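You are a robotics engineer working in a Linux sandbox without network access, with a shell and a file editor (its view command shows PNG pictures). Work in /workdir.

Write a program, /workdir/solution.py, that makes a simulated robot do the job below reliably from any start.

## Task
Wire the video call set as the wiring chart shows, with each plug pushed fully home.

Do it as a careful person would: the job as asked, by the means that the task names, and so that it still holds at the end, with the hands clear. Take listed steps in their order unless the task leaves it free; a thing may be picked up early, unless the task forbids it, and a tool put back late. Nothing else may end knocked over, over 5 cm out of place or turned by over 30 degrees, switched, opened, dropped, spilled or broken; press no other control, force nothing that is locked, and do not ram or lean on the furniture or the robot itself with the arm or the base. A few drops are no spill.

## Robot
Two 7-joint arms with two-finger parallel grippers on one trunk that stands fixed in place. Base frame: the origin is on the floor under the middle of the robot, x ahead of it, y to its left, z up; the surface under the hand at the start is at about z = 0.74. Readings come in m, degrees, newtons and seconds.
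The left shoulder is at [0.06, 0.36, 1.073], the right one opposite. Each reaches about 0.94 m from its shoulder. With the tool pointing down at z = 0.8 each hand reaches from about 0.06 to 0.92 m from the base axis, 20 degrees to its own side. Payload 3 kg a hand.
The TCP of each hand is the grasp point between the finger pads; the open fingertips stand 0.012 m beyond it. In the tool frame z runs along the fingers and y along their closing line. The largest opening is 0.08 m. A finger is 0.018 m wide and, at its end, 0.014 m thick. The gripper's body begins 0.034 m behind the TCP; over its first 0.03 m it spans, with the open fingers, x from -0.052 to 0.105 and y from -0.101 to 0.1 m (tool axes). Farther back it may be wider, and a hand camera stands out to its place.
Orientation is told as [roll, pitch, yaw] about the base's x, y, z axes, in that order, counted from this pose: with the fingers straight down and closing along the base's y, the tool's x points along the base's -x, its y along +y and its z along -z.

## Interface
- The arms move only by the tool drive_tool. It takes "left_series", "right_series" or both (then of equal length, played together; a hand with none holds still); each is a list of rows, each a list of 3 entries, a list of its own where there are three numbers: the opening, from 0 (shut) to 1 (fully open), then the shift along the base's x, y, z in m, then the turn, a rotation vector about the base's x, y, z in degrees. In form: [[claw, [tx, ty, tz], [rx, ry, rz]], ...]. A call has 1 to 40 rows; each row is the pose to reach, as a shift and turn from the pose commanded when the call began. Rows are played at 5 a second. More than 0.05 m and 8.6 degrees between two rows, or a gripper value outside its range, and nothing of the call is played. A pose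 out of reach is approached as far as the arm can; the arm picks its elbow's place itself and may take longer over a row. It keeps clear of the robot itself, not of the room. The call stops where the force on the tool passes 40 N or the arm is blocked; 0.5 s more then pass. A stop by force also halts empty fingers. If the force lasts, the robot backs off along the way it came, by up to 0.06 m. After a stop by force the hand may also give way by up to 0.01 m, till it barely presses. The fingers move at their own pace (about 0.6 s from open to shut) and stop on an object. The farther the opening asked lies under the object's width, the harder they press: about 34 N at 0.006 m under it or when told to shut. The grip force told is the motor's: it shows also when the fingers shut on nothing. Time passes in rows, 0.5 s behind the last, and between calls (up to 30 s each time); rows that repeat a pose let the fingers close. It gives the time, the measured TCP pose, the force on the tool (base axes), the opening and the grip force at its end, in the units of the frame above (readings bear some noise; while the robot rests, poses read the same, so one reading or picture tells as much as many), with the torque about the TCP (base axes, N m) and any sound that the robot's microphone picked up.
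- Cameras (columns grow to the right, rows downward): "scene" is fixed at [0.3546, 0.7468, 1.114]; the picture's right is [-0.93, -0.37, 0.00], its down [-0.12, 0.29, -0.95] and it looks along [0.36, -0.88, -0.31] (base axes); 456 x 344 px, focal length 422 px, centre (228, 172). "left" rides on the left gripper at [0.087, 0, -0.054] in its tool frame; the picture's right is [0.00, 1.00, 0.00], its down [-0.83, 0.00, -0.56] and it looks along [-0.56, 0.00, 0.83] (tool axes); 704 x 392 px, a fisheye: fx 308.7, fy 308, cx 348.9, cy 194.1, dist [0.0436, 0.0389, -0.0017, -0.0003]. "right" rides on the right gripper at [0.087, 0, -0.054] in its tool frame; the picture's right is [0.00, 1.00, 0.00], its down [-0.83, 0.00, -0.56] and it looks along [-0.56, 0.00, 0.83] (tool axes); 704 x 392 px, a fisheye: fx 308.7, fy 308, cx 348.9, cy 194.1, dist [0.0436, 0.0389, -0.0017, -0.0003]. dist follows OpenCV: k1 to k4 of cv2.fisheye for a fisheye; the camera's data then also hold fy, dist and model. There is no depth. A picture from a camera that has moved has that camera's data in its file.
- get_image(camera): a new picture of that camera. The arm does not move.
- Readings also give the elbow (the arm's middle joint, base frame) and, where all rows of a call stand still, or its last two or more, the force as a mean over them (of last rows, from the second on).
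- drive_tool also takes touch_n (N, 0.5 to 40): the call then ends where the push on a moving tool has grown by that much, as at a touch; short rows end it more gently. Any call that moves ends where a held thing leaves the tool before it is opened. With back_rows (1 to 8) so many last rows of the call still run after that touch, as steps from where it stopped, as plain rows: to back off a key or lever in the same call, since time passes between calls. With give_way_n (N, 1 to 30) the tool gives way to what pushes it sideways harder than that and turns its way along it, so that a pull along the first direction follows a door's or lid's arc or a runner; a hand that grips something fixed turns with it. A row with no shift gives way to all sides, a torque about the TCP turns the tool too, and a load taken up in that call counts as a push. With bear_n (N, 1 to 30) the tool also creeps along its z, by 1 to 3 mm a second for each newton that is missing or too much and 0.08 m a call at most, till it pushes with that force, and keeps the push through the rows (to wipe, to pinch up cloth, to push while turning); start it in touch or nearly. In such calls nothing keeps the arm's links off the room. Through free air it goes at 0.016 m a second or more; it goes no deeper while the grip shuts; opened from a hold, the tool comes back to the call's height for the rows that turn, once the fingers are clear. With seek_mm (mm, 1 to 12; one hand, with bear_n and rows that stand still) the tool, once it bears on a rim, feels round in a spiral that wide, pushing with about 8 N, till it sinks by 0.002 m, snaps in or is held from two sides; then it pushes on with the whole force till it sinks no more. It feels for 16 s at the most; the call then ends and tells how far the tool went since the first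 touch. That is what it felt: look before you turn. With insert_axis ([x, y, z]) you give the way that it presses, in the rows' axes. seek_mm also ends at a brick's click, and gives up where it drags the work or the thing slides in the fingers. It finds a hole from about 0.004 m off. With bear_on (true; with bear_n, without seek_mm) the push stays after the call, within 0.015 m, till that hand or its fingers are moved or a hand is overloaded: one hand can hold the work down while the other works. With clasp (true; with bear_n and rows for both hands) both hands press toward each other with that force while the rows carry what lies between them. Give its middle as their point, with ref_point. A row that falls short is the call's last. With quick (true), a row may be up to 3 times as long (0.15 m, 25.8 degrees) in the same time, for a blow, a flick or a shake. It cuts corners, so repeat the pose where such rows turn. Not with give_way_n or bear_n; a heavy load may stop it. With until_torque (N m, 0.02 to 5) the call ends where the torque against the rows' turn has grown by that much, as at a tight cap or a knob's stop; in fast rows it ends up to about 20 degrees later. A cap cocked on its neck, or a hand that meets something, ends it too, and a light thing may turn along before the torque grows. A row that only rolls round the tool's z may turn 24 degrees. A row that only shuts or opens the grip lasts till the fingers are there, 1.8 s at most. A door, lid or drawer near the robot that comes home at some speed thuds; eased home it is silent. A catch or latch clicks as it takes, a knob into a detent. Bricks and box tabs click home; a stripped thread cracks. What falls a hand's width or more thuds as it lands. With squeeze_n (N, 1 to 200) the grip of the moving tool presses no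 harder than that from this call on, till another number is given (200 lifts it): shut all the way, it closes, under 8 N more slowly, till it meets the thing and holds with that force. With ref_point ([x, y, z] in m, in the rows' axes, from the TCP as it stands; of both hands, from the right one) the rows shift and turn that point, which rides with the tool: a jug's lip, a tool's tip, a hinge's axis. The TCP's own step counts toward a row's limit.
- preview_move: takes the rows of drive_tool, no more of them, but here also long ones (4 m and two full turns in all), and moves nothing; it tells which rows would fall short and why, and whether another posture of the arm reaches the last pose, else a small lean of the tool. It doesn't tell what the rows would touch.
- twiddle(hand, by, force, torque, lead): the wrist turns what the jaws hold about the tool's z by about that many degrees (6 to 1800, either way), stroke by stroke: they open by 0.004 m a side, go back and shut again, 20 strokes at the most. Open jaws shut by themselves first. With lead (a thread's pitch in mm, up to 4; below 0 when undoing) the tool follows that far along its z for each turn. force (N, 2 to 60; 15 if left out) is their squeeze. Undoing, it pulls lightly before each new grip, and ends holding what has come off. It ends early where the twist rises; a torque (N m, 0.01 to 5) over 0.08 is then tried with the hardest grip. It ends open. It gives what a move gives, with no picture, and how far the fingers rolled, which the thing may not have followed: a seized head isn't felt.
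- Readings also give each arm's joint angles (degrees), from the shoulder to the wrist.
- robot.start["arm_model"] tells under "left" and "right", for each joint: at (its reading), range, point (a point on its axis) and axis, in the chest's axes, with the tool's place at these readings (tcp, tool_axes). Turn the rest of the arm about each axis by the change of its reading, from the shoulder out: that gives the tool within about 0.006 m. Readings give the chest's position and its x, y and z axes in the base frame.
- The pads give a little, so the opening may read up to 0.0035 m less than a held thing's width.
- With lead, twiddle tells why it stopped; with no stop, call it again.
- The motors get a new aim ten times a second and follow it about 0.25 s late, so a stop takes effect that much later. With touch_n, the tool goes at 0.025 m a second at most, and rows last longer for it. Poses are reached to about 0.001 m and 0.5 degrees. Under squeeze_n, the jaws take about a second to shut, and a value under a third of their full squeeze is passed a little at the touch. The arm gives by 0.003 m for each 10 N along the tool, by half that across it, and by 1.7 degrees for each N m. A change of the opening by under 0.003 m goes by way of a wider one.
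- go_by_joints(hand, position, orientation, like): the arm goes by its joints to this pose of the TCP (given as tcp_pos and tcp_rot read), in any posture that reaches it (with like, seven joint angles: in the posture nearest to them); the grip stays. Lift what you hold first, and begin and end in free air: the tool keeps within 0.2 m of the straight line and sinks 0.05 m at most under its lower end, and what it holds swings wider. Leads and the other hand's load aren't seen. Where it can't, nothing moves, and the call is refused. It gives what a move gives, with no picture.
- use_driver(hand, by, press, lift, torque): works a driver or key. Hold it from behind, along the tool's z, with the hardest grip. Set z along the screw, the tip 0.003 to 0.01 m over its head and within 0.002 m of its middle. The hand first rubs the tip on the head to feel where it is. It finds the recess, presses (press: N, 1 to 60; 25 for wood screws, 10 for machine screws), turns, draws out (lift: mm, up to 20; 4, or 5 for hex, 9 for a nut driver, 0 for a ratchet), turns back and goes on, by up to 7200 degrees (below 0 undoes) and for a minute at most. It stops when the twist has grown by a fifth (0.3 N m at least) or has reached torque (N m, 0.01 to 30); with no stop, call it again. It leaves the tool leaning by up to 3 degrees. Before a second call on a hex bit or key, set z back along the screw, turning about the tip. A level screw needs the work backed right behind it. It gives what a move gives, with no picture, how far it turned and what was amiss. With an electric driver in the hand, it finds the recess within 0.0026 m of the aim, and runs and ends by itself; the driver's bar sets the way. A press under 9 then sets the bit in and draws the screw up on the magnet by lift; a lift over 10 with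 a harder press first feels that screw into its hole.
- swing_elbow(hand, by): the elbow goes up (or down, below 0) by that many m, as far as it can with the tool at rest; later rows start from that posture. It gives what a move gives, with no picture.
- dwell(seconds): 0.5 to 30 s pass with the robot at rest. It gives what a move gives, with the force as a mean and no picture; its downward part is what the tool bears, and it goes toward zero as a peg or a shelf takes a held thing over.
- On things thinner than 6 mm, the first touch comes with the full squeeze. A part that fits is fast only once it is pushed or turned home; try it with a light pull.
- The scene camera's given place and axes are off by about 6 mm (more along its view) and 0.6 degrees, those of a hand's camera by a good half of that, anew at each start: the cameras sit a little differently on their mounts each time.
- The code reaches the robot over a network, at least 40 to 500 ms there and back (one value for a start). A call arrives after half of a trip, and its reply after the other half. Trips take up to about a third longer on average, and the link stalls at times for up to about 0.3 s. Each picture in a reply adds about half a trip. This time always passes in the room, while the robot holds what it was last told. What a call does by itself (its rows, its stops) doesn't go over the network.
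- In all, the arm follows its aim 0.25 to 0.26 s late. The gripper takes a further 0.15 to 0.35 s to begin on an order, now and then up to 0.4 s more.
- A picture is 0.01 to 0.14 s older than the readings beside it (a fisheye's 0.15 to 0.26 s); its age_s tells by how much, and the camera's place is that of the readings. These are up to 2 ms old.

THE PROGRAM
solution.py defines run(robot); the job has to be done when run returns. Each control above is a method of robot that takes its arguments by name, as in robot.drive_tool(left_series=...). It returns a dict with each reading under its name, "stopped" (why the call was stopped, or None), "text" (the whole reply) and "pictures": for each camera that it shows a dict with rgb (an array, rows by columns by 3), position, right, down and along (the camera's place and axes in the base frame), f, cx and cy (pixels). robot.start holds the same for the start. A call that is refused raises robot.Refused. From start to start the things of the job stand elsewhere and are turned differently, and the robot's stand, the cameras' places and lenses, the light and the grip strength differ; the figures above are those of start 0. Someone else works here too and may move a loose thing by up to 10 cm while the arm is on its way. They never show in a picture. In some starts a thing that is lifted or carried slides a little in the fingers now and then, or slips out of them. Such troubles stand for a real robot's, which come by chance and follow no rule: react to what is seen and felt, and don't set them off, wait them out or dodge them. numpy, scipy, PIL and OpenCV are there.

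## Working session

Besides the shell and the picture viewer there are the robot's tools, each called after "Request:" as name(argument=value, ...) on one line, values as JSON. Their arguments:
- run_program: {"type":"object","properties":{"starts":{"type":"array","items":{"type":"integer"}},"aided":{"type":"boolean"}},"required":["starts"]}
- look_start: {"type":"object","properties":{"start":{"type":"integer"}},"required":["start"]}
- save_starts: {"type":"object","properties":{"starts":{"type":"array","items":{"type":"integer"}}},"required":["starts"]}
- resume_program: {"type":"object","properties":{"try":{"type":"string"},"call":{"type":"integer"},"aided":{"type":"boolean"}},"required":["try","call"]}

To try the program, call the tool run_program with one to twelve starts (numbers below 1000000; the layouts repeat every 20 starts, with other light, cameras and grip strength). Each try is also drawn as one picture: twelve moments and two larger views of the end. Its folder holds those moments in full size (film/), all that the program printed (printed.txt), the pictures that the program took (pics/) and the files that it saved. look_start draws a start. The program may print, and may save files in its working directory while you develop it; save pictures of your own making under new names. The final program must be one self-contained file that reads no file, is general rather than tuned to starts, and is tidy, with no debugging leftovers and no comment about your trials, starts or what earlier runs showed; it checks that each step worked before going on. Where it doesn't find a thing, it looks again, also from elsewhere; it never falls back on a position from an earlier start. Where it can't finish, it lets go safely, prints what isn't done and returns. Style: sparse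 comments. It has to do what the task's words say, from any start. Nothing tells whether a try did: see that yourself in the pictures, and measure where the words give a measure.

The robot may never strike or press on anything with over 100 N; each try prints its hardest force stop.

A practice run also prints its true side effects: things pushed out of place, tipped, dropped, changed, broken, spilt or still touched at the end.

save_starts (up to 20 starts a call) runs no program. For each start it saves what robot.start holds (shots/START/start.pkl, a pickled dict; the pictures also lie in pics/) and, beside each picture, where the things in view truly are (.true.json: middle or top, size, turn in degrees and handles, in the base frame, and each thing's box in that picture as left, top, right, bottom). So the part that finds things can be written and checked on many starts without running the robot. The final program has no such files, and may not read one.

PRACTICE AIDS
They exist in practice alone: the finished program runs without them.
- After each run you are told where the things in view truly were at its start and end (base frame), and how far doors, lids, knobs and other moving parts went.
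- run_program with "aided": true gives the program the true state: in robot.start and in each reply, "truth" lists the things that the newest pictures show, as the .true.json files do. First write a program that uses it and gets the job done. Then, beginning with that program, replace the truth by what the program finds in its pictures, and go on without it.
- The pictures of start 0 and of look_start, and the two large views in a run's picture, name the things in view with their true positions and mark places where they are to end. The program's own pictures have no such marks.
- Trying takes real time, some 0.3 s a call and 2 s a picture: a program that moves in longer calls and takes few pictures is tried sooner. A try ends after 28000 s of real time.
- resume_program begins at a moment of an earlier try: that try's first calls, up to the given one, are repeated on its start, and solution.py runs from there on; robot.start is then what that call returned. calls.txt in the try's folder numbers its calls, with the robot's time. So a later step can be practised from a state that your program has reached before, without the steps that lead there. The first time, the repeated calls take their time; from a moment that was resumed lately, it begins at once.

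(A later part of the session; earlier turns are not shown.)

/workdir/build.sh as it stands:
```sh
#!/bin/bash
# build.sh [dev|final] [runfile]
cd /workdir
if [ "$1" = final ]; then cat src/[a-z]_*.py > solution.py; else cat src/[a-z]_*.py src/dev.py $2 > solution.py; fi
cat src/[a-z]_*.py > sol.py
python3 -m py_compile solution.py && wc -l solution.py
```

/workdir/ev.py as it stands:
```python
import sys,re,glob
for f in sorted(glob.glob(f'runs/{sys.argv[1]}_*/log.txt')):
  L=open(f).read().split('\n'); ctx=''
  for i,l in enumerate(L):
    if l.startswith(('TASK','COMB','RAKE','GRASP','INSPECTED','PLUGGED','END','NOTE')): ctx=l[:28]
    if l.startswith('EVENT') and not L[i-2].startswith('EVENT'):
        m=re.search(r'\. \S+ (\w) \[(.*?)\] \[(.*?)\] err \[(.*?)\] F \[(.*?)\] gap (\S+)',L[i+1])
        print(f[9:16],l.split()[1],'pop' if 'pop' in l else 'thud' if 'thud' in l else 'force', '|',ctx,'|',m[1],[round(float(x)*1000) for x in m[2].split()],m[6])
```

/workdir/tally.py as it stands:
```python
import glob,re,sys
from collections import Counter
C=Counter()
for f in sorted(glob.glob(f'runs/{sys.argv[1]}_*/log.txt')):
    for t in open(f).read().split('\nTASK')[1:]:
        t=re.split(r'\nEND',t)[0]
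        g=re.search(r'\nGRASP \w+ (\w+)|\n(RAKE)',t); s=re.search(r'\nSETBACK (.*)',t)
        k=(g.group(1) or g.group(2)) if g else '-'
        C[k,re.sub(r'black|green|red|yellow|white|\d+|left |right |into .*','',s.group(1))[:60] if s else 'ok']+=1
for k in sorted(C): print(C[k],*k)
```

Request:
run_program(starts=[120,121,122,123,124,125,126,127,128,129,130,131])

```text
start 120: the program ran to its end; ended at 1218 s after 655 calls; force stops 1, the hardest at 40 N; side effects: none; picture: runs/035_start120/film.png
truly, at the start (base frame, m): black lead middle [0.739, 0.013, 0.743]; black plug middle [0.766, -0.246, 0.746], turned -174.0 degrees; black plug middle [0.713, 0.274, 0.746], turned 6.0 degrees; green lead middle [0.614, 0.022, 0.743]; green plug middle [0.609, -0.242, 0.746], turned 178.0 degrees; green plug middle [0.619, 0.286, 0.746], turned -1.0 degrees; red lead middle [0.677, -0.024, 0.743]; red plug middle [0.676, 0.238, 0.746], turned 0.0 degrees; red plug middle [0.677, -0.285, 0.746], turned -180.0 degrees; yellow lead middle [0.553, -0.117, 0.743]; yellow plug middle [0.586, 0.143, 0.746], turned -8.0 degrees; yellow plug middle [0.533, -0.38, 0.746], turned 177.0 degrees; white lead middle [0.547, 0.009, 0.744]; white plug middle [0.542, 0.266, 0.746], turned -1.0 degrees; white plug middle [0.643, -0.218, 0.747], turned -132.0 degrees
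truly, at the end (base frame, m): black lead middle [0.653, 0.238, 0.751]; black plug middle [0.78, 0.118, 0.766], turned -90.0 degrees; black plug middle [0.78, 0.365, 0.766], turned -90.0 degrees; green lead middle [0.649, 0.151, 0.752]; green plug middle [0.783, 0.044, 0.766], turned -90.0 degrees; green plug middle [0.783, 0.247, 0.766], turned -90.0 degrees; red lead middle [0.648, -0.115, 0.751]; red plug middle [0.781, -0.028, 0.766], turned -90.0 degrees; red plug middle [0.78, -0.185, 0.766], turned -90.0 degrees; yellow lead middle [0.65, -0.172, 0.754]; yellow plug middle [0.782, -0.064, 0.766], turned -89.0 degrees; yellow plug middle [0.783, -0.269, 0.766], turned -90.0 degrees; white lead middle [0.661, -0.248, 0.757]; white plug middle [0.781, -0.1, 0.767], turned 90.0 degrees; white plug middle [0.78, -0.395, 0.767], turned 88.0 degrees
All five leads are wired as the chart shows.

start 121: the program ran to its end; ended at 941 s after 452 calls; force stops 0; side effects: none; picture: runs/035_start121/film.png
truly, at the start (base frame, m): black lead middle [0.658, 0.163, 0.743]; black plug middle [0.663, -0.098, 0.746], turned -179.0 degrees; black plug middle [0.652, 0.425, 0.746], turned 1.0 degrees; green lead middle [0.584, 0.097, 0.743]; green plug middle [0.581, -0.167, 0.746], turned 179.0 degrees; green plug middle [0.588, 0.361, 0.746], turned -1.0 degrees; red lead middle [0.73, -0.209, 0.743]; red plug middle [0.72, 0.052, 0.746], turned 2.0 degrees; red plug middle [0.739, -0.471, 0.746], turned -178.0 degrees; yellow lead middle [0.609, -0.1, 0.743]; yellow plug middle [0.647, 0.161, 0.746], turned -8.0 degrees; yellow plug middle [0.57, -0.36, 0.746], turned 172.0 degrees; white lead middle [0.54, -0.005, 0.743]; white plug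 middle [0.528, 0.256, 0.746], turned 2.0 degrees; white plug middle [0.551, -0.267, 0.746], turned -178.0 degrees
truly, at the end (base frame, m): black lead middle [0.603, 0.231, 0.75]; black plug middle [0.73, 0.118, 0.766], turned -90.0 degrees; black plug middle [0.73, 0.365, 0.766], turned -90.0 degrees; green lead middle [0.605, 0.165, 0.752]; green plug middle [0.733, 0.044, 0.766], turned -90.0 degrees; green plug middle [0.733, 0.247, 0.766], turned -90.0 degrees; red lead middle [0.64, -0.168, 0.753]; red plug middle [0.731, -0.028, 0.766], turned -90.0 degrees; red plug middle [0.73, -0.185, 0.766], turned -90.0 degrees; yellow lead middle [0.625, -0.19, 0.751]; yellow plug middle [0.732, -0.064, 0.766], turned -90.0 degrees; yellow plug middle [0.732, -0.269, 0.766], turned -91.0 degrees; white lead middle [0.636, -0.268, 0.752]; white plug middle [0.731, -0.1, 0.767], turned -90.0 degrees; white plug middle [0.731, -0.395, 0.766], turned -90.0 degrees
All five leads are wired as the chart shows.

start 122: the program ran to its end; ended at 1202 s after 478 calls; force stops 0; side effects: none; picture: runs/035_start122/film.png
truly, at the start (base frame, m): black lead middle [0.733, 0.067, 0.743]; black plug middle [0.727, -0.194, 0.746], turned 179.0 degrees; black plug middle [0.738, 0.329, 0.746], turned -1.0 degrees; green lead middle [0.689, 0.197, 0.743]; green plug middle [0.641, -0.062, 0.746], turned 169.0 degrees; green plug middle [0.738, 0.456, 0.746], turned -11.0 degrees; red lead middle [0.684, -0.14, 0.743]; red plug middle [0.699, 0.121, 0.746], turned -3.0 degrees; red plug middle [0.669, -0.401, 0.746], turned 177.0 degrees; yellow lead middle [0.616, -0.107, 0.743]; yellow plug middle [0.598, 0.155, 0.746], turned 4.0 degrees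; yellow plug middle [0.634, -0.37, 0.746], turned -176.0 degrees; white lead middle [0.522, 0.003, 0.743]; white plug middle [0.531, 0.265, 0.746], turned -2.0 degrees; white plug middle [0.513, -0.259, 0.746], turned 178.0 degrees
truly, at the end (base frame, m): black lead middle [0.652, 0.238, 0.75]; black plug middle [0.78, 0.118, 0.766], turned -90.0 degrees; black plug middle [0.78, 0.365, 0.766], turned -90.0 degrees; green lead middle [0.655, 0.164, 0.752]; green plug middle [0.783, 0.044, 0.766], turned -90.0 degrees; green plug middle [0.783, 0.247, 0.766], turned -90.0 degrees; red lead middle [0.657, -0.134, 0.754]; red plug middle [0.781, -0.028, 0.766], turned -90.0 degrees; red plug middle [0.78, -0.185, 0.766], turned -90.0 degrees; yellow lead middle [0.655, -0.166, 0.753]; yellow plug middle [0.782, -0.064, 0.766], turned -90.0 degrees; yellow plug middle [0.782, -0.269, 0.766], turned -90.0 degrees; white lead middle [0.661, -0.246, 0.751]; white plug middle [0.78, -0.101, 0.767], turned -87.0 degrees; white plug middle [0.781, -0.395, 0.766], turned -89.0 degrees
All five leads are wired as the chart shows.

start 123: the program ran to its end; ended at 1068 s after 536 calls; force stops 0; side effects: none; picture: runs/035_start123/film.png
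truly, at the start (base frame, m): black lead middle [0.668, 0.253, 0.743]; black plug middle [0.648, -0.007, 0.746], turned 171.0 degrees; black plug middle [0.678, 0.515, 0.746], turned -2.0 degrees; green lead middle [0.631, 0.155, 0.743]; green plug middle [0.692, -0.102, 0.746], turned -168.0 degrees; green plug middle [0.57, 0.412, 0.746], turned 13.0 degrees; red lead middle [0.676, -0.011, 0.743]; red plug middle [0.714, 0.247, 0.746], turned -9.0 degrees; red plug middle [0.633, -0.27, 0.746], turned 171.0 degrees; yellow lead middle [0.516, 0.067, 0.743]; yellow plug middle [0.525, 0.33, 0.746], turned -2.0 degrees; yellow plug middle [0.507, -0.196, 0.746], turned 178.0 degrees; white lead middle [0.575, -0.038, 0.743]; white plug middle [0.577, 0.224, 0.746], turned 0.0 degrees; white plug middle [0.573, -0.3, 0.746], turned 180.0 degrees
truly, at the end (base frame, m): black lead middle [0.603, 0.338, 0.75]; black plug middle [0.731, 0.218, 0.766], turned -90.0 degrees; black plug middle [0.73, 0.465, 0.766], turned -90.0 degrees; green lead middle [0.612, 0.275, 0.752]; green plug middle [0.733, 0.144, 0.766], turned -90.0 degrees; green plug middle [0.733, 0.347, 0.766], turned -90.0 degrees; red lead middle [0.61, -0.038, 0.753]; red plug middle [0.731, 0.072, 0.766], turned -90.0 degrees; red plug middle [0.73, -0.085, 0.767], turned -90.0 degrees; yellow lead middle [0.602, -0.072, 0.75]; yellow plug middle [0.733, 0.036, 0.766], turned -90.0 degrees; yellow plug middle [0.732, -0.169, 0.766], turned -90.0 degrees; white lead middle [0.61, -0.145, 0.754]; white plug middle [0.731, 0.0, 0.767], turned -90.0 degrees; white plug middle [0.73, -0.295, 0.767], turned -90.0 degrees
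All five leads are wired as the chart shows.

start 124: the program ran to its end; ended at 1189 s after 555 calls; force stops 0; side effects: none; picture: runs/035_start124/film.png
truly, at the start (base frame, m): black lead middle [0.712, 0.124, 0.743]; black plug middle [0.708, -0.137, 0.746], turned 180.0 degrees; black plug middle [0.715, 0.386, 0.746], turned -1.0 degrees; green lead middle [0.66, 0.048, 0.743]; green plug middle [0.704, -0.209, 0.746], turned -162.0 degrees; green plug middle [0.649, 0.311, 0.746], turned 5.0 degrees; red lead middle [0.671, -0.068, 0.744]; red plug middle [0.616, 0.188, 0.746], turned 10.0 degrees; red plug middle [0.725, -0.323, 0.746], turned -167.0 degrees; yellow lead middle [0.6, -0.204, 0.744]; yellow plug middle [0.508, 0.038, 0.747], turned 28.0 degrees; yellow plug middle [0.618, -0.462, 0.746], turned 177.0 degrees; white lead middle [0.578, -0.124, 0.743]; white plug middle [0.578, 0.138, 0.746], turned 0.0 degrees; white plug middle [0.58, -0.386, 0.746], turned -180.0 degrees
truly, at the end (base frame, m): black lead middle [0.603, 0.233, 0.751]; black plug middle [0.73, 0.118, 0.766], turned -90.0 degrees; black plug middle [0.73, 0.365, 0.766], turned -90.0 degrees; green lead middle [0.614, 0.178, 0.751]; green plug middle [0.733, 0.044, 0.766], turned -90.0 degrees; green plug middle [0.733, 0.247, 0.766], turned -90.0 degrees; red lead middle [0.614, -0.144, 0.754]; red plug middle [0.73, -0.028, 0.766], turned -90.0 degrees; red plug middle [0.73, -0.185, 0.766], turned -90.0 degrees; yellow lead middle [0.614, -0.181, 0.753]; yellow plug middle [0.732, -0.064, 0.766], turned -90.0 degrees; yellow plug middle [0.732, -0.269, 0.766], turned -90.0 degrees; white lead middle [0.611, -0.245, 0.752];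 white plug middle [0.731, -0.1, 0.766], turned -90.0 degrees; white plug middle [0.731, -0.395, 0.766], turned -90.0 degrees
All five leads are wired as the chart shows.

start 125: the program ran to its end; ended at 1287 s after 617 calls; force stops 0; side effects: none; picture: runs/035_start125/film.png
truly, at the start (base frame, m): black lead middle [0.71, 0.012, 0.743]; black plug middle [0.768, -0.231, 0.75], turned -144.0 degrees; black plug middle [0.702, 0.27, 0.746], turned 9.0 degrees; green lead middle [0.729, 0.161, 0.743]; green plug middle [0.754, -0.102, 0.746], turned -175.0 degrees; green plug middle [0.706, 0.424, 0.746], turned 5.0 degrees; red lead middle [0.737, -0.167, 0.745]; red plug middle [0.663, 0.078, 0.746], turned 25.0 degrees; red plug middle [0.752, -0.423, 0.746], turned -174.0 degrees; yellow lead middle [0.699, -0.229, 0.744]; yellow plug middle [0.76, 0.027, 0.747], turned -17.0 degrees; yellow plug middle [0.638, -0.485, 0.746], turned 167.0 degrees; white lead middle [0.526, -0.109, 0.743]; white plug middle [0.52, 0.152, 0.746], turned 1.0 degrees; white plug middle [0.531, -0.371, 0.746], turned -179.0 degrees
truly, at the end (base frame, m): black lead middle [0.652, 0.187, 0.751]; black plug middle [0.78, 0.068, 0.766], turned -90.0 degrees; black plug middle [0.78, 0.315, 0.766], turned -90.0 degrees; green lead middle [0.659, 0.123, 0.751]; green plug middle [0.783, -0.006, 0.766], turned -90.0 degrees; green plug middle [0.783, 0.197, 0.766], turned -90.0 degrees; red lead middle [0.675, -0.21, 0.753]; red plug middle [0.78, -0.078, 0.766], turned -90.0 degrees; red plug middle [0.78, -0.235, 0.766], turned -89.0 degrees; yellow lead middle [0.651, -0.212, 0.75]; yellow plug middle [0.783, -0.114, 0.766], turned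 -90.0 degrees; yellow plug middle [0.782, -0.319, 0.766], turned -90.0 degrees; white lead middle [0.661, -0.293, 0.752]; white plug middle [0.781, -0.15, 0.766], turned -90.0 degrees; white plug middle [0.781, -0.445, 0.766], turned -90.0 degrees
All five leads are wired as the chart shows.

start 126: the program ran to its end; ended at 1384 s after 690 calls; force stops 0; side effects: none; picture: runs/035_start126/film.png
truly, at the start (base frame, m): black lead middle [0.662, -0.101, 0.743]; black plug middle [0.714, -0.358, 0.746], turned -168.0 degrees; black plug middle [0.621, 0.157, 0.746], turned 6.0 degrees; green lead middle [0.596, 0.024, 0.743]; green plug middle [0.572, -0.239, 0.746], turned 176.0 degrees; green plug middle [0.62, 0.287, 0.746], turned -5.0 degrees; red lead middle [0.579, -0.109, 0.745]; red plug middle [0.558, 0.146, 0.746], turned -10.0 degrees; red plug middle [0.648, -0.359, 0.746], turned -166.0 degrees; yellow lead middle [0.615, -0.231, 0.745]; yellow plug middle [0.651, 0.024, 0.748], turned -18.0 degrees; yellow plug middle [0.601, -0.491, 0.746], turned 173.0 degrees; white lead middle [0.472, -0.153, 0.743]; white plug middle [0.468, 0.108, 0.746], turned 1.0 degrees; white plug middle [0.476, -0.415, 0.746], turned -179.0 degrees
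truly, at the end (base frame, m): black lead middle [0.603, 0.135, 0.75]; black plug middle [0.73, 0.018, 0.766], turned -90.0 degrees; black plug middle [0.73, 0.265, 0.766], turned -90.0 degrees; green lead middle [0.61, 0.074, 0.752]; green plug middle [0.733, -0.056, 0.766], turned -90.0 degrees; green plug middle [0.733, 0.147, 0.766], turned -90.0 degrees; red lead middle [0.602, -0.22, 0.749]; red plug middle [0.73, -0.128, 0.765], turned -90.0 degrees; red plug middle [0.731, -0.285, 0.766], turned -90.0 degrees; yellow lead middle [0.604, -0.264, 0.752]; yellow plug middle [0.732, -0.164, 0.766], turned -90.0 degrees; yellow plug middle [0.733, -0.369, 0.766], turned -90.0 degrees; white lead middle [0.627, -0.329, 0.757]; white plug middle [0.731, -0.2, 0.766], turned -90.0 degrees; white plug middle [0.731, -0.495, 0.766], turned -90.0 degrees
All five leads are wired as the chart shows.

start 127: the program ran to its end; ended at 971 s after 442 calls; force stops 0; side effects: none; picture: runs/035_start127/film.png
truly, at the start (base frame, m): black lead middle [0.667, 0.017, 0.743]; black plug middle [0.668, -0.24, 0.746], turned 167.0 degrees; black plug middle [0.631, 0.274, 0.746], turned 2.0 degrees; green lead middle [0.594, 0.037, 0.743]; green plug middle [0.599, -0.227, 0.746], turned -179.0 degrees; green plug middle [0.589, 0.301, 0.746], turned 1.0 degrees; red lead middle [0.629, -0.112, 0.743]; red plug middle [0.604, 0.147, 0.746], turned 2.0 degrees; red plug middle [0.655, -0.371, 0.746], turned -179.0 degrees; yellow lead middle [0.573, -0.208, 0.743]; yellow plug middle [0.563, 0.055, 0.746], turned 2.0 degrees; yellow plug middle [0.583, -0.471, 0.746], turned -178.0 degrees; white lead middle [0.524, -0.044, 0.743]; white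 plug middle [0.549, 0.216, 0.746], turned -5.0 degrees; white plug middle [0.499, -0.305, 0.746], turned 175.0 degrees
truly, at the end (base frame, m): black lead middle [0.603, 0.188, 0.751]; black plug middle [0.73, 0.068, 0.767], turned -90.0 degrees; black plug middle [0.73, 0.315, 0.766], turned -90.0 degrees; green lead middle [0.61, 0.122, 0.752]; green plug middle [0.733, -0.006, 0.766], turned -90.0 degrees; green plug middle [0.733, 0.197, 0.766], turned -90.0 degrees; red lead middle [0.61, -0.188, 0.752]; red plug middle [0.731, -0.078, 0.766], turned -90.0 degrees; red plug middle [0.73, -0.235, 0.766], turned -90.0 degrees; yellow lead middle [0.604, -0.218, 0.75]; yellow plug middle [0.732, -0.114, 0.766], turned -90.0 degrees; yellow plug middle [0.733, -0.319, 0.766], turned -90.0 degrees; white lead middle [0.61, -0.296, 0.753]; white plug middle [0.731, -0.15, 0.767], turned -90.0 degrees; white plug middle [0.731, -0.445, 0.766], turned -90.0 degrees
All five leads are wired as the chart shows.

start 128: the program ran to its end; ended at 980 s after 506 calls; force stops 0; side effects: none; picture: runs/035_start128/film.png
truly, at the start (base frame, m): black lead middle [0.65, 0.029, 0.743]; black plug middle [0.646, -0.231, 0.746], turned -179.0 degrees; black plug middle [0.65, 0.289, 0.746], turned 2.0 degrees; green lead middle [0.634, 0.162, 0.744]; green plug middle [0.687, -0.094, 0.746], turned -163.0 degrees; green plug middle [0.617, 0.426, 0.746], turned 3.0 degrees; red lead middle [0.55, -0.094, 0.744]; red plug middle [0.575, 0.166, 0.746], turned -5.0 degrees; red plug middle [0.513, -0.353, 0.746], turned 168.0 degrees; yellow lead middle [0.512, -0.206, 0.743]; yellow plug middle [0.474, 0.055, 0.746], turned 8.0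 degrees; yellow plug middle [0.549, -0.467, 0.746], turned -172.0 degrees; white lead middle [0.462, 0.034, 0.743]; white plug middle [0.459, 0.295, 0.746], turned 1.0 degrees; white plug middle [0.464, -0.228, 0.746], turned -179.0 degrees
truly, at the end (base frame, m): black lead middle [0.553, 0.185, 0.75]; black plug middle [0.68, 0.068, 0.766], turned -90.0 degrees; black plug middle [0.68, 0.315, 0.766], turned -90.0 degrees; green lead middle [0.564, 0.129, 0.756]; green plug middle [0.683, -0.006, 0.766], turned 90.0 degrees; green plug middle [0.683, 0.197, 0.766], turned 90.0 degrees; red lead middle [0.557, -0.19, 0.75]; red plug middle [0.68, -0.078, 0.766], turned -90.0 degrees; red plug middle [0.68, -0.235, 0.766], turned -90.0 degrees; yellow lead middle [0.555, -0.223, 0.753]; yellow plug middle [0.682, -0.114, 0.766], turned -89.0 degrees; yellow plug middle [0.682, -0.319, 0.766], turned -90.0 degrees; white lead middle [0.561, -0.295, 0.754]; white plug middle [0.68, -0.15, 0.767], turned -90.0 degrees; white plug middle [0.681, -0.445, 0.766], turned -90.0 degrees
All five leads are wired as the chart shows.

start 129: the program ran to its end; ended at 1253 s after 574 calls; force stops 0; side effects: none; picture: runs/035_start129/film.png
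truly, at the start (base frame, m): black lead middle [0.659, 0.025, 0.744]; black plug middle [0.682, -0.233, 0.746], turned -172.0 degrees; black plug middle [0.641, 0.284, 0.746], turned 3.0 degrees; green lead middle [0.583, 0.084, 0.743]; green plug middle [0.585, -0.18, 0.746], turned -179.0 degrees; green plug middle [0.58, 0.348, 0.746], turned 1.0 degrees; red lead middle [0.669, -0.021, 0.745]; red plug middle [0.707, 0.236, 0.746], turned -10.0 degrees; red plug middle [0.619, -0.276, 0.746], turned 161.0 degrees; yellow lead middle [0.562, -0.18, 0.743]; yellow plug middle [0.52, 0.08, 0.746], turned 9.0 degrees; yellow plug middle [0.604, -0.44, 0.746], turned -171.0 degrees; white lead middle [0.477, -0.025, 0.743]; white plug middle [0.485, 0.236, 0.746], turned -2.0 degrees; white plug middle [0.468, -0.287, 0.746], turned 178.0 degrees
truly, at the end (base frame, m): black lead middle [0.603, 0.238, 0.749]; black plug middle [0.73, 0.118, 0.766], turned -90.0 degrees; black plug middle [0.73, 0.365, 0.766], turned -90.0 degrees; green lead middle [0.627, 0.1, 0.753]; green plug middle [0.733, 0.044, 0.766], turned -90.0 degrees; green plug middle [0.733, 0.247, 0.766], turned -90.0 degrees; red lead middle [0.626, -0.127, 0.752]; red plug middle [0.73, -0.028, 0.766], turned 90.0 degrees; red plug middle [0.73, -0.185, 0.766], turned -90.0 degrees; yellow lead middle [0.603, -0.177, 0.753]; yellow plug middle [0.733, -0.064, 0.766], turned -90.0 degrees; yellow plug middle [0.732, -0.269, 0.766], turned -90.0 degrees; white lead middle [0.611, -0.245, 0.751]; white plug middle [0.731, -0.1, 0.766], turned -90.0 degrees; white plug middle [0.731, -0.395, 0.766], turned -90.0 degrees
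All five leads are wired as the chart shows.

start 130: the program ran to its end; ended at 1172 s after 555 calls; force stops 0; side effects: none; picture: runs/035_start130/film.png
truly, at the start (base frame, m): black lead middle [0.658, 0.075, 0.743]; black plug middle [0.671, -0.186, 0.746], turned -177.0 degrees; black plug middle [0.644, 0.337, 0.746], turned 3.0 degrees; green lead middle [0.596, -0.06, 0.743]; green plug middle [0.55, -0.319, 0.746], turned 165.0 degrees; green plug middle [0.618, 0.203, 0.746], turned -7.0 degrees; red lead middle [0.712, -0.192, 0.743]; red plug middle [0.717, 0.069, 0.746], turned -1.0 degrees; red plug middle [0.706, -0.454, 0.746], turned 179.0 degrees; yellow lead middle [0.597, -0.237, 0.744]; yellow plug middle [0.538, 0.016, 0.746], turned 7.0 degrees; yellow plug middle [0.636, -0.493, 0.746], turned 180.0 degrees; white lead middle [0.509, -0.025, 0.743]; white plug middle [0.551, 0.233, 0.746], turned -9.0 degrees; white plug middle [0.466, -0.284, 0.746], turned 171.0 degrees
truly, at the end (base frame, m): black lead middle [0.605, 0.183, 0.751]; black plug middle [0.73, 0.068, 0.767], turned -90.0 degrees; black plug middle [0.73, 0.315, 0.766], turned -90.0 degrees; green lead middle [0.61, 0.125, 0.752]; green plug middle [0.733, -0.006, 0.766], turned -90.0 degrees; green plug middle [0.733, 0.197, 0.766], turned -90.0 degrees; red lead middle [0.612, -0.187, 0.752]; red plug middle [0.73, -0.078, 0.766], turned -90.0 degrees; red plug middle [0.73, -0.235, 0.766], turned -90.0 degrees; yellow lead middle [0.605, -0.223, 0.751]; yellow plug middle [0.732, -0.114, 0.767], turned -90.0 degrees; yellow plug middle [0.732, -0.319, 0.766], turned -90.0 degrees; white lead middle [0.627, -0.31, 0.751];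 white plug middle [0.731, -0.15, 0.766], turned -90.0 degrees; white plug middle [0.731, -0.445, 0.766], turned -90.0 degrees
All five leads are wired as the chart shows.

start 131: the program ran to its end; ended at 1647 s after 811 calls; force stops 0; side effects: none; picture: runs/035_start131/film.png
truly, at the start (base frame, m): black lead middle [0.726, 0.055, 0.743]; black plug middle [0.703, -0.205, 0.746], turned 175.0 degrees; black plug middle [0.748, 0.316, 0.746], turned -4.0 degrees; green lead middle [0.702, 0.153, 0.743]; green plug middle [0.656, -0.105, 0.746], turned 165.0 degrees; green plug middle [0.714, 0.415, 0.746], turned 1.0 degrees; red lead middle [0.654, -0.05, 0.743]; red plug middle [0.668, 0.207, 0.746], turned -13.0 degrees; red plug middle [0.66, -0.309, 0.746], turned 175.0 degrees; yellow lead middle [0.556, -0.023, 0.743]; yellow plug middle [0.527, 0.238, 0.746], turned 8.0 degrees; yellow plug middle [0.585, -0.285, 0.746], turned -173.0 degrees; white lead middle [0.533, -0.147, 0.743]; white plug middle [0.515, 0.113, 0.746], turned -1.0 degrees; white plug middle [0.551, -0.407, 0.746], turned -178.0 degrees
truly, at the end (base frame, m): black lead middle [0.66, 0.218, 0.752]; black plug middle [0.78, 0.118, 0.767], turned -90.0 degrees; black plug middle [0.78, 0.365, 0.766], turned -90.0 degrees; green lead middle [0.667, 0.159, 0.754]; green plug middle [0.783, 0.044, 0.766], turned -90.0 degrees; green plug middle [0.783, 0.247, 0.766], turned -90.0 degrees; red lead middle [0.664, -0.151, 0.752]; red plug middle [0.78, -0.028, 0.766], turned -90.0 degrees; red plug middle [0.78, -0.185, 0.766], turned -90.0 degrees; yellow lead middle [0.653, -0.175, 0.75]; yellow plug middle [0.782, -0.064, 0.766], turned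 -90.0 degrees; yellow plug middle [0.782, -0.269, 0.766], turned -90.0 degrees; white lead middle [0.663, -0.239, 0.752]; white plug middle [0.781, -0.1, 0.767], turned -90.0 degrees; white plug middle [0.781, -0.395, 0.766], turned -90.0 degrees
All five leads are wired as the chart shows.
```

```bash
cd /workdir; python3 tally.py 035 | cut -c1-220; python3 ev.py 035; grep -B1 "PLUGGED hub USB 2" runs/035_start129/log.txt | sed -E 's/ J \[[^]]*\]//' | cut -c1-400; grep "PUSH hub USB 2" runs/035_start129/log.txt
```

```text
15 RAKE ok
24 body ok
1 body stopped in row  (hand): the held thing the tool; the command
3 body the fingers met something beside the  lead
22 cable ok
6 cable the fingers met something beside the  lead
127 inserting ok
1 inserting stopped in row  (hand): the held thing the tool; the command
1 inserting the fingers met something beside the  lead
start12 543.8 force | COMB t=521.4 view 78 ['left' | l [-139, 310, 12] 0.001
start13 903.3 pop | GRASP left body cost 2.37 [- | l [-164, 37, 45] 0.0109
start13 1085.4 pop | GRASP left cable cost 5.24 [ | l [-226, 45, 45] 0.003
  . 917.9 r [-0.0193 -0.036   0.035 ] [ -0.5  -0.6 -10.6] err [14.8 -0.   1.9] F [0.6, 0.6, -0.9] gap 0.0161 {'insert_axis': [0.9999997079119786, -0.0007643140438629618, -0.0], 'bear_n': 18, 'seek_mm': 4} NOTOK stopped in row 11 (right hand): it sank and bears again, or is held from two sides; the commanded pose is now  {'the right tool went since the first touch': [0.0082, -0.0004, 0.0018], 'hear
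PLUGGED hub USB 2
PUSH hub USB 2 True [-1.5 -0.1  0.3] None
```

```bash
cd /workdir && grep -v "^  " runs/035_start131/log.txt | grep -v -E "^(END|INSPECTED|PUSH|adjust)" | cut -c1-125 | head -90
```

```text
TASK t=48.0 real=125 view 16 None black [-0.0485  0.31    0.006 ] yaw 82 pitch 0.0 sc 0.98
GRASP left body cost 3.05 [-0.0506  0.3069  0.0168] [-98.   4.   0.]
TASK t=99.7 real=269 view 21 router NET 1 yellow [-0.2135 -0.29    0.0065] yaw -83 pitch 0.0 sc 0.97
GRASP right inserting cost 0.40 [-0.2136 -0.288   0.0151] [-83.   0. -12.]
PLUGGED router NET 1
TASK t=152.4 real=416 view 26 power DC white [-0.2465 -0.416   0.0065] yaw -90 pitch 0.0 sc 0.94
GRASP right inserting cost 0.40 [-0.248  -0.4125  0.016 ] [-88.   0. -12.]
PLUGGED power DC
TASK t=203.5 real=563 view 31 speakerphone IN green [-0.0815  0.406   0.006 ] yaw 90 pitch 0.0 sc 0.95
GRASP left inserting cost 1.08 [-0.0843  0.4026  0.0169] [ 90.  -6. -12.]
PLUGGED speakerphone IN
TASK t=257.7 real=719 view 36 monitor VIDEO black [-0.1235  0.3175  0.006 ] yaw 75 pitch 0.0 sc 0.96
GRASP left inserting cost 0.40 [-0.1253  0.3149  0.0144] [ 72.   0. -12.]
PLUGGED monitor VIDEO
TASK t=307.4 real=865 view 41 camera USB red [-0.137  -0.3185  0.006 ] yaw -90 pitch 0.0 sc 0.99
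GRASP right body cost 2.85 [-0.1375 -0.3156  0.0164] [86.  0.  0.]
TASK t=359.8 real=1011 view 46 camera USB red [-0.227 -0.314  0.006] yaw -90 pitch 0.0 sc 0.97
GRASP right inserting cost 0.54 [-0.2268 -0.31    0.015 ] [-84.   0. -18.]
PLUGGED camera USB
COMB t=406.7 view 51 ['left', 'right']
NOTE combed to [[-0.09, 0.29], [-0.09, -0.24]]
COMB t=451.2 view 53 ['right']
NOTE combed to [[-0.08, -0.24]]
COMB t=484.7 view 55 ['right']
NOTE combed to [[-0.1, -0.23]]
TASK t=517.6 real=1308 view 57 hub DC white [-0.278   0.001   0.0065] yaw 98 pitch 0.0 sc 0.87
GRASP right inserting cost 0.51 [-0.2781 -0.0032  0.015 ] [102.   0. -12.]
PLUGGED hub DC
TASK t=571.3 real=1396 view 62 hub NET yellow [-0.2465  0.055   0.0065] yaw 90 pitch 0.0 sc 0.99
GRASP right inserting cost 0.40 [-0.2459  0.0562  0.0144] [ 90.   0. -12.]
PLUGGED hub NET
TASK t=623.1 real=1482 view 67 hub VIDEO black [-0.1415 -0.0005  0.006 ] yaw -60 pitch 0.0 sc 0.89
GRASP left cable cost 4.04 [-0.1772  0.0557  0.0128] [-61.   0.   0.]
TASK t=671.9 real=1571 view 71 hub USB 2 red [-0.188   0.0085  0.006 ] yaw 68 pitch 0.0 sc 0.97
GRASP right inserting cost 0.40 [-0.1899  0.0079  0.0144] [ 72.   0. -12.]
PLUGGED hub USB 2
TASK t=722.7 real=1657 view 76 hub VIDEO black [-0.119  0.166  0.006] yaw -22 pitch 0.0 sc 0.92
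GRASP left cable cost 4.46 [-0.2113  0.2118  0.0128] [-27.   0.   0.]
TASK t=761.6 real=1731 view 80 hub VIDEO black [-0.158   0.2245  0.006 ] yaw -22 pitch 0.0 sc 0.93
GRASP left cable cost 4.47 [-0.2454  0.2772  0.0128] [-35.   0.   0.]
SETBACK the fingers met something beside the black lead
TASK t=785.1 real=1767 view 84 hub SOUND green [-0.182  0.217  0.006] yaw -38 pitch 0.0 sc 0.98
GRASP left cable cost 5.50 [-0.2758  0.3585  0.0128] [55.  0.  0.]
TASK t=827.5 real=1846 view 88 hub VIDEO black [-0.191   0.2485  0.006 ] yaw -38 pitch 0.0 sc 0.95
GRASP left inserting cost 0.40 [-0.1949  0.2504  0.0144] [-35.   0. -12.]
PLUGGED hub VIDEO
TASK t=871.2 real=1918 view 93 hub SOUND green [-0.1745  0.16    0.006 ] yaw -53 pitch 0.0 sc 0.94
GRASP left body cost 2.37 [-0.1729  0.1573  0.0128] [-57.   0.   0.]
EVENT 903.3 pop 
TASK t=982.9 real=2120 view 107 monitor VIDEO black [-0.0815  0.3175  0.006 ] yaw 38 pitch 0.0 sc 0.96
GRASP left inserting cost 0.40 [-0.0856  0.3159  0.0144] [ 33.   0. -12.]
PLUGGED monitor VIDEO
TASK t=1028.5 real=2195 view 112 hub SOUND green [-0.1325  0.091   0.006 ] yaw -53 pitch 0.0 sc 0.87
GRASP left cable cost 3.77 [-0.1598  0.1267  0.0128] [-51.   0.   0.]
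SETBACK the fingers met something beside the green lead
TASK t=1054.9 real=2235 view 116 hub SOUND green [-0.131   0.0895  0.006 ] yaw -53 pitch 0.0 sc 0.89
GRASP left cable cost 5.24 [-0.1601  0.1274  0.0128] [-55.   0.   0.]
EVENT 1085.4 pop, pop 
TASK t=1131.2 real=2363 view 129 None black [-0.05   0.064  0.006] yaw 0 pitch 0.0 sc 0.93
GRASP left body cost 2.12 [-0.0544  0.0644  0.0128] [4. 0. 0.]
TASK t=1168.6 real=2422 view 134 None black [-0.0455  0.325   0.006 ] yaw 22 pitch 0.0 sc 0.95
GRASP left body cost 2.28 [-0.0528  0.3225  0.0128] [19.  0.  0.]
TASK t=1206.2 real=2484 view 139 monitor VIDEO black [-0.1085  0.352   0.006 ] yaw 22 pitch 0.0 sc 0.96
GRASP left inserting cost 0.40 [-0.1123  0.3504  0.0144] [ 23.   0. -12.]
PLUGGED monitor VIDEO
TASK t=1246.3 real=2546 view 144 hub VIDEO black [-0.11    0.0655  0.006 ] yaw -22 pitch 0.0 sc 0.95
GRASP left inserting cost 0.40 [-0.114   0.0661  0.0144] [-25.   0. -12.]
PLUGGED hub VIDEO
TASK t=1289.1 real=2607 view 149 hub SOUND green [-0.203  0.028  0.006] yaw -60 pitch 0.0 sc 0.98
GRASP left inserting cost 0.40 [-0.2068  0.0306  0.0144] [-58.   0. -12.]
PLUGGED hub SOUND
```

```bash
cd /workdir && ./build.sh final && cp solution.py sol_final2.py && md5sum solution.py && (python3 -m pyflakes solution.py 2>/dev/null; awk 'length>120' solution.py | wc -l; grep -n -i -E "truth|pickle|open\(|debug|log\(|start [0-9]|trial" solution.py)
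```

```text
1372 solution.py
d7855324a60fd1bc670dbc1bbe6b6241  solution.py
0
555:    looks = np.log(view.rgb + 5) @ SHADING
787:        profile = np.median(np.log(view.sample(points).mean(-1) + 20), axis=1)
```

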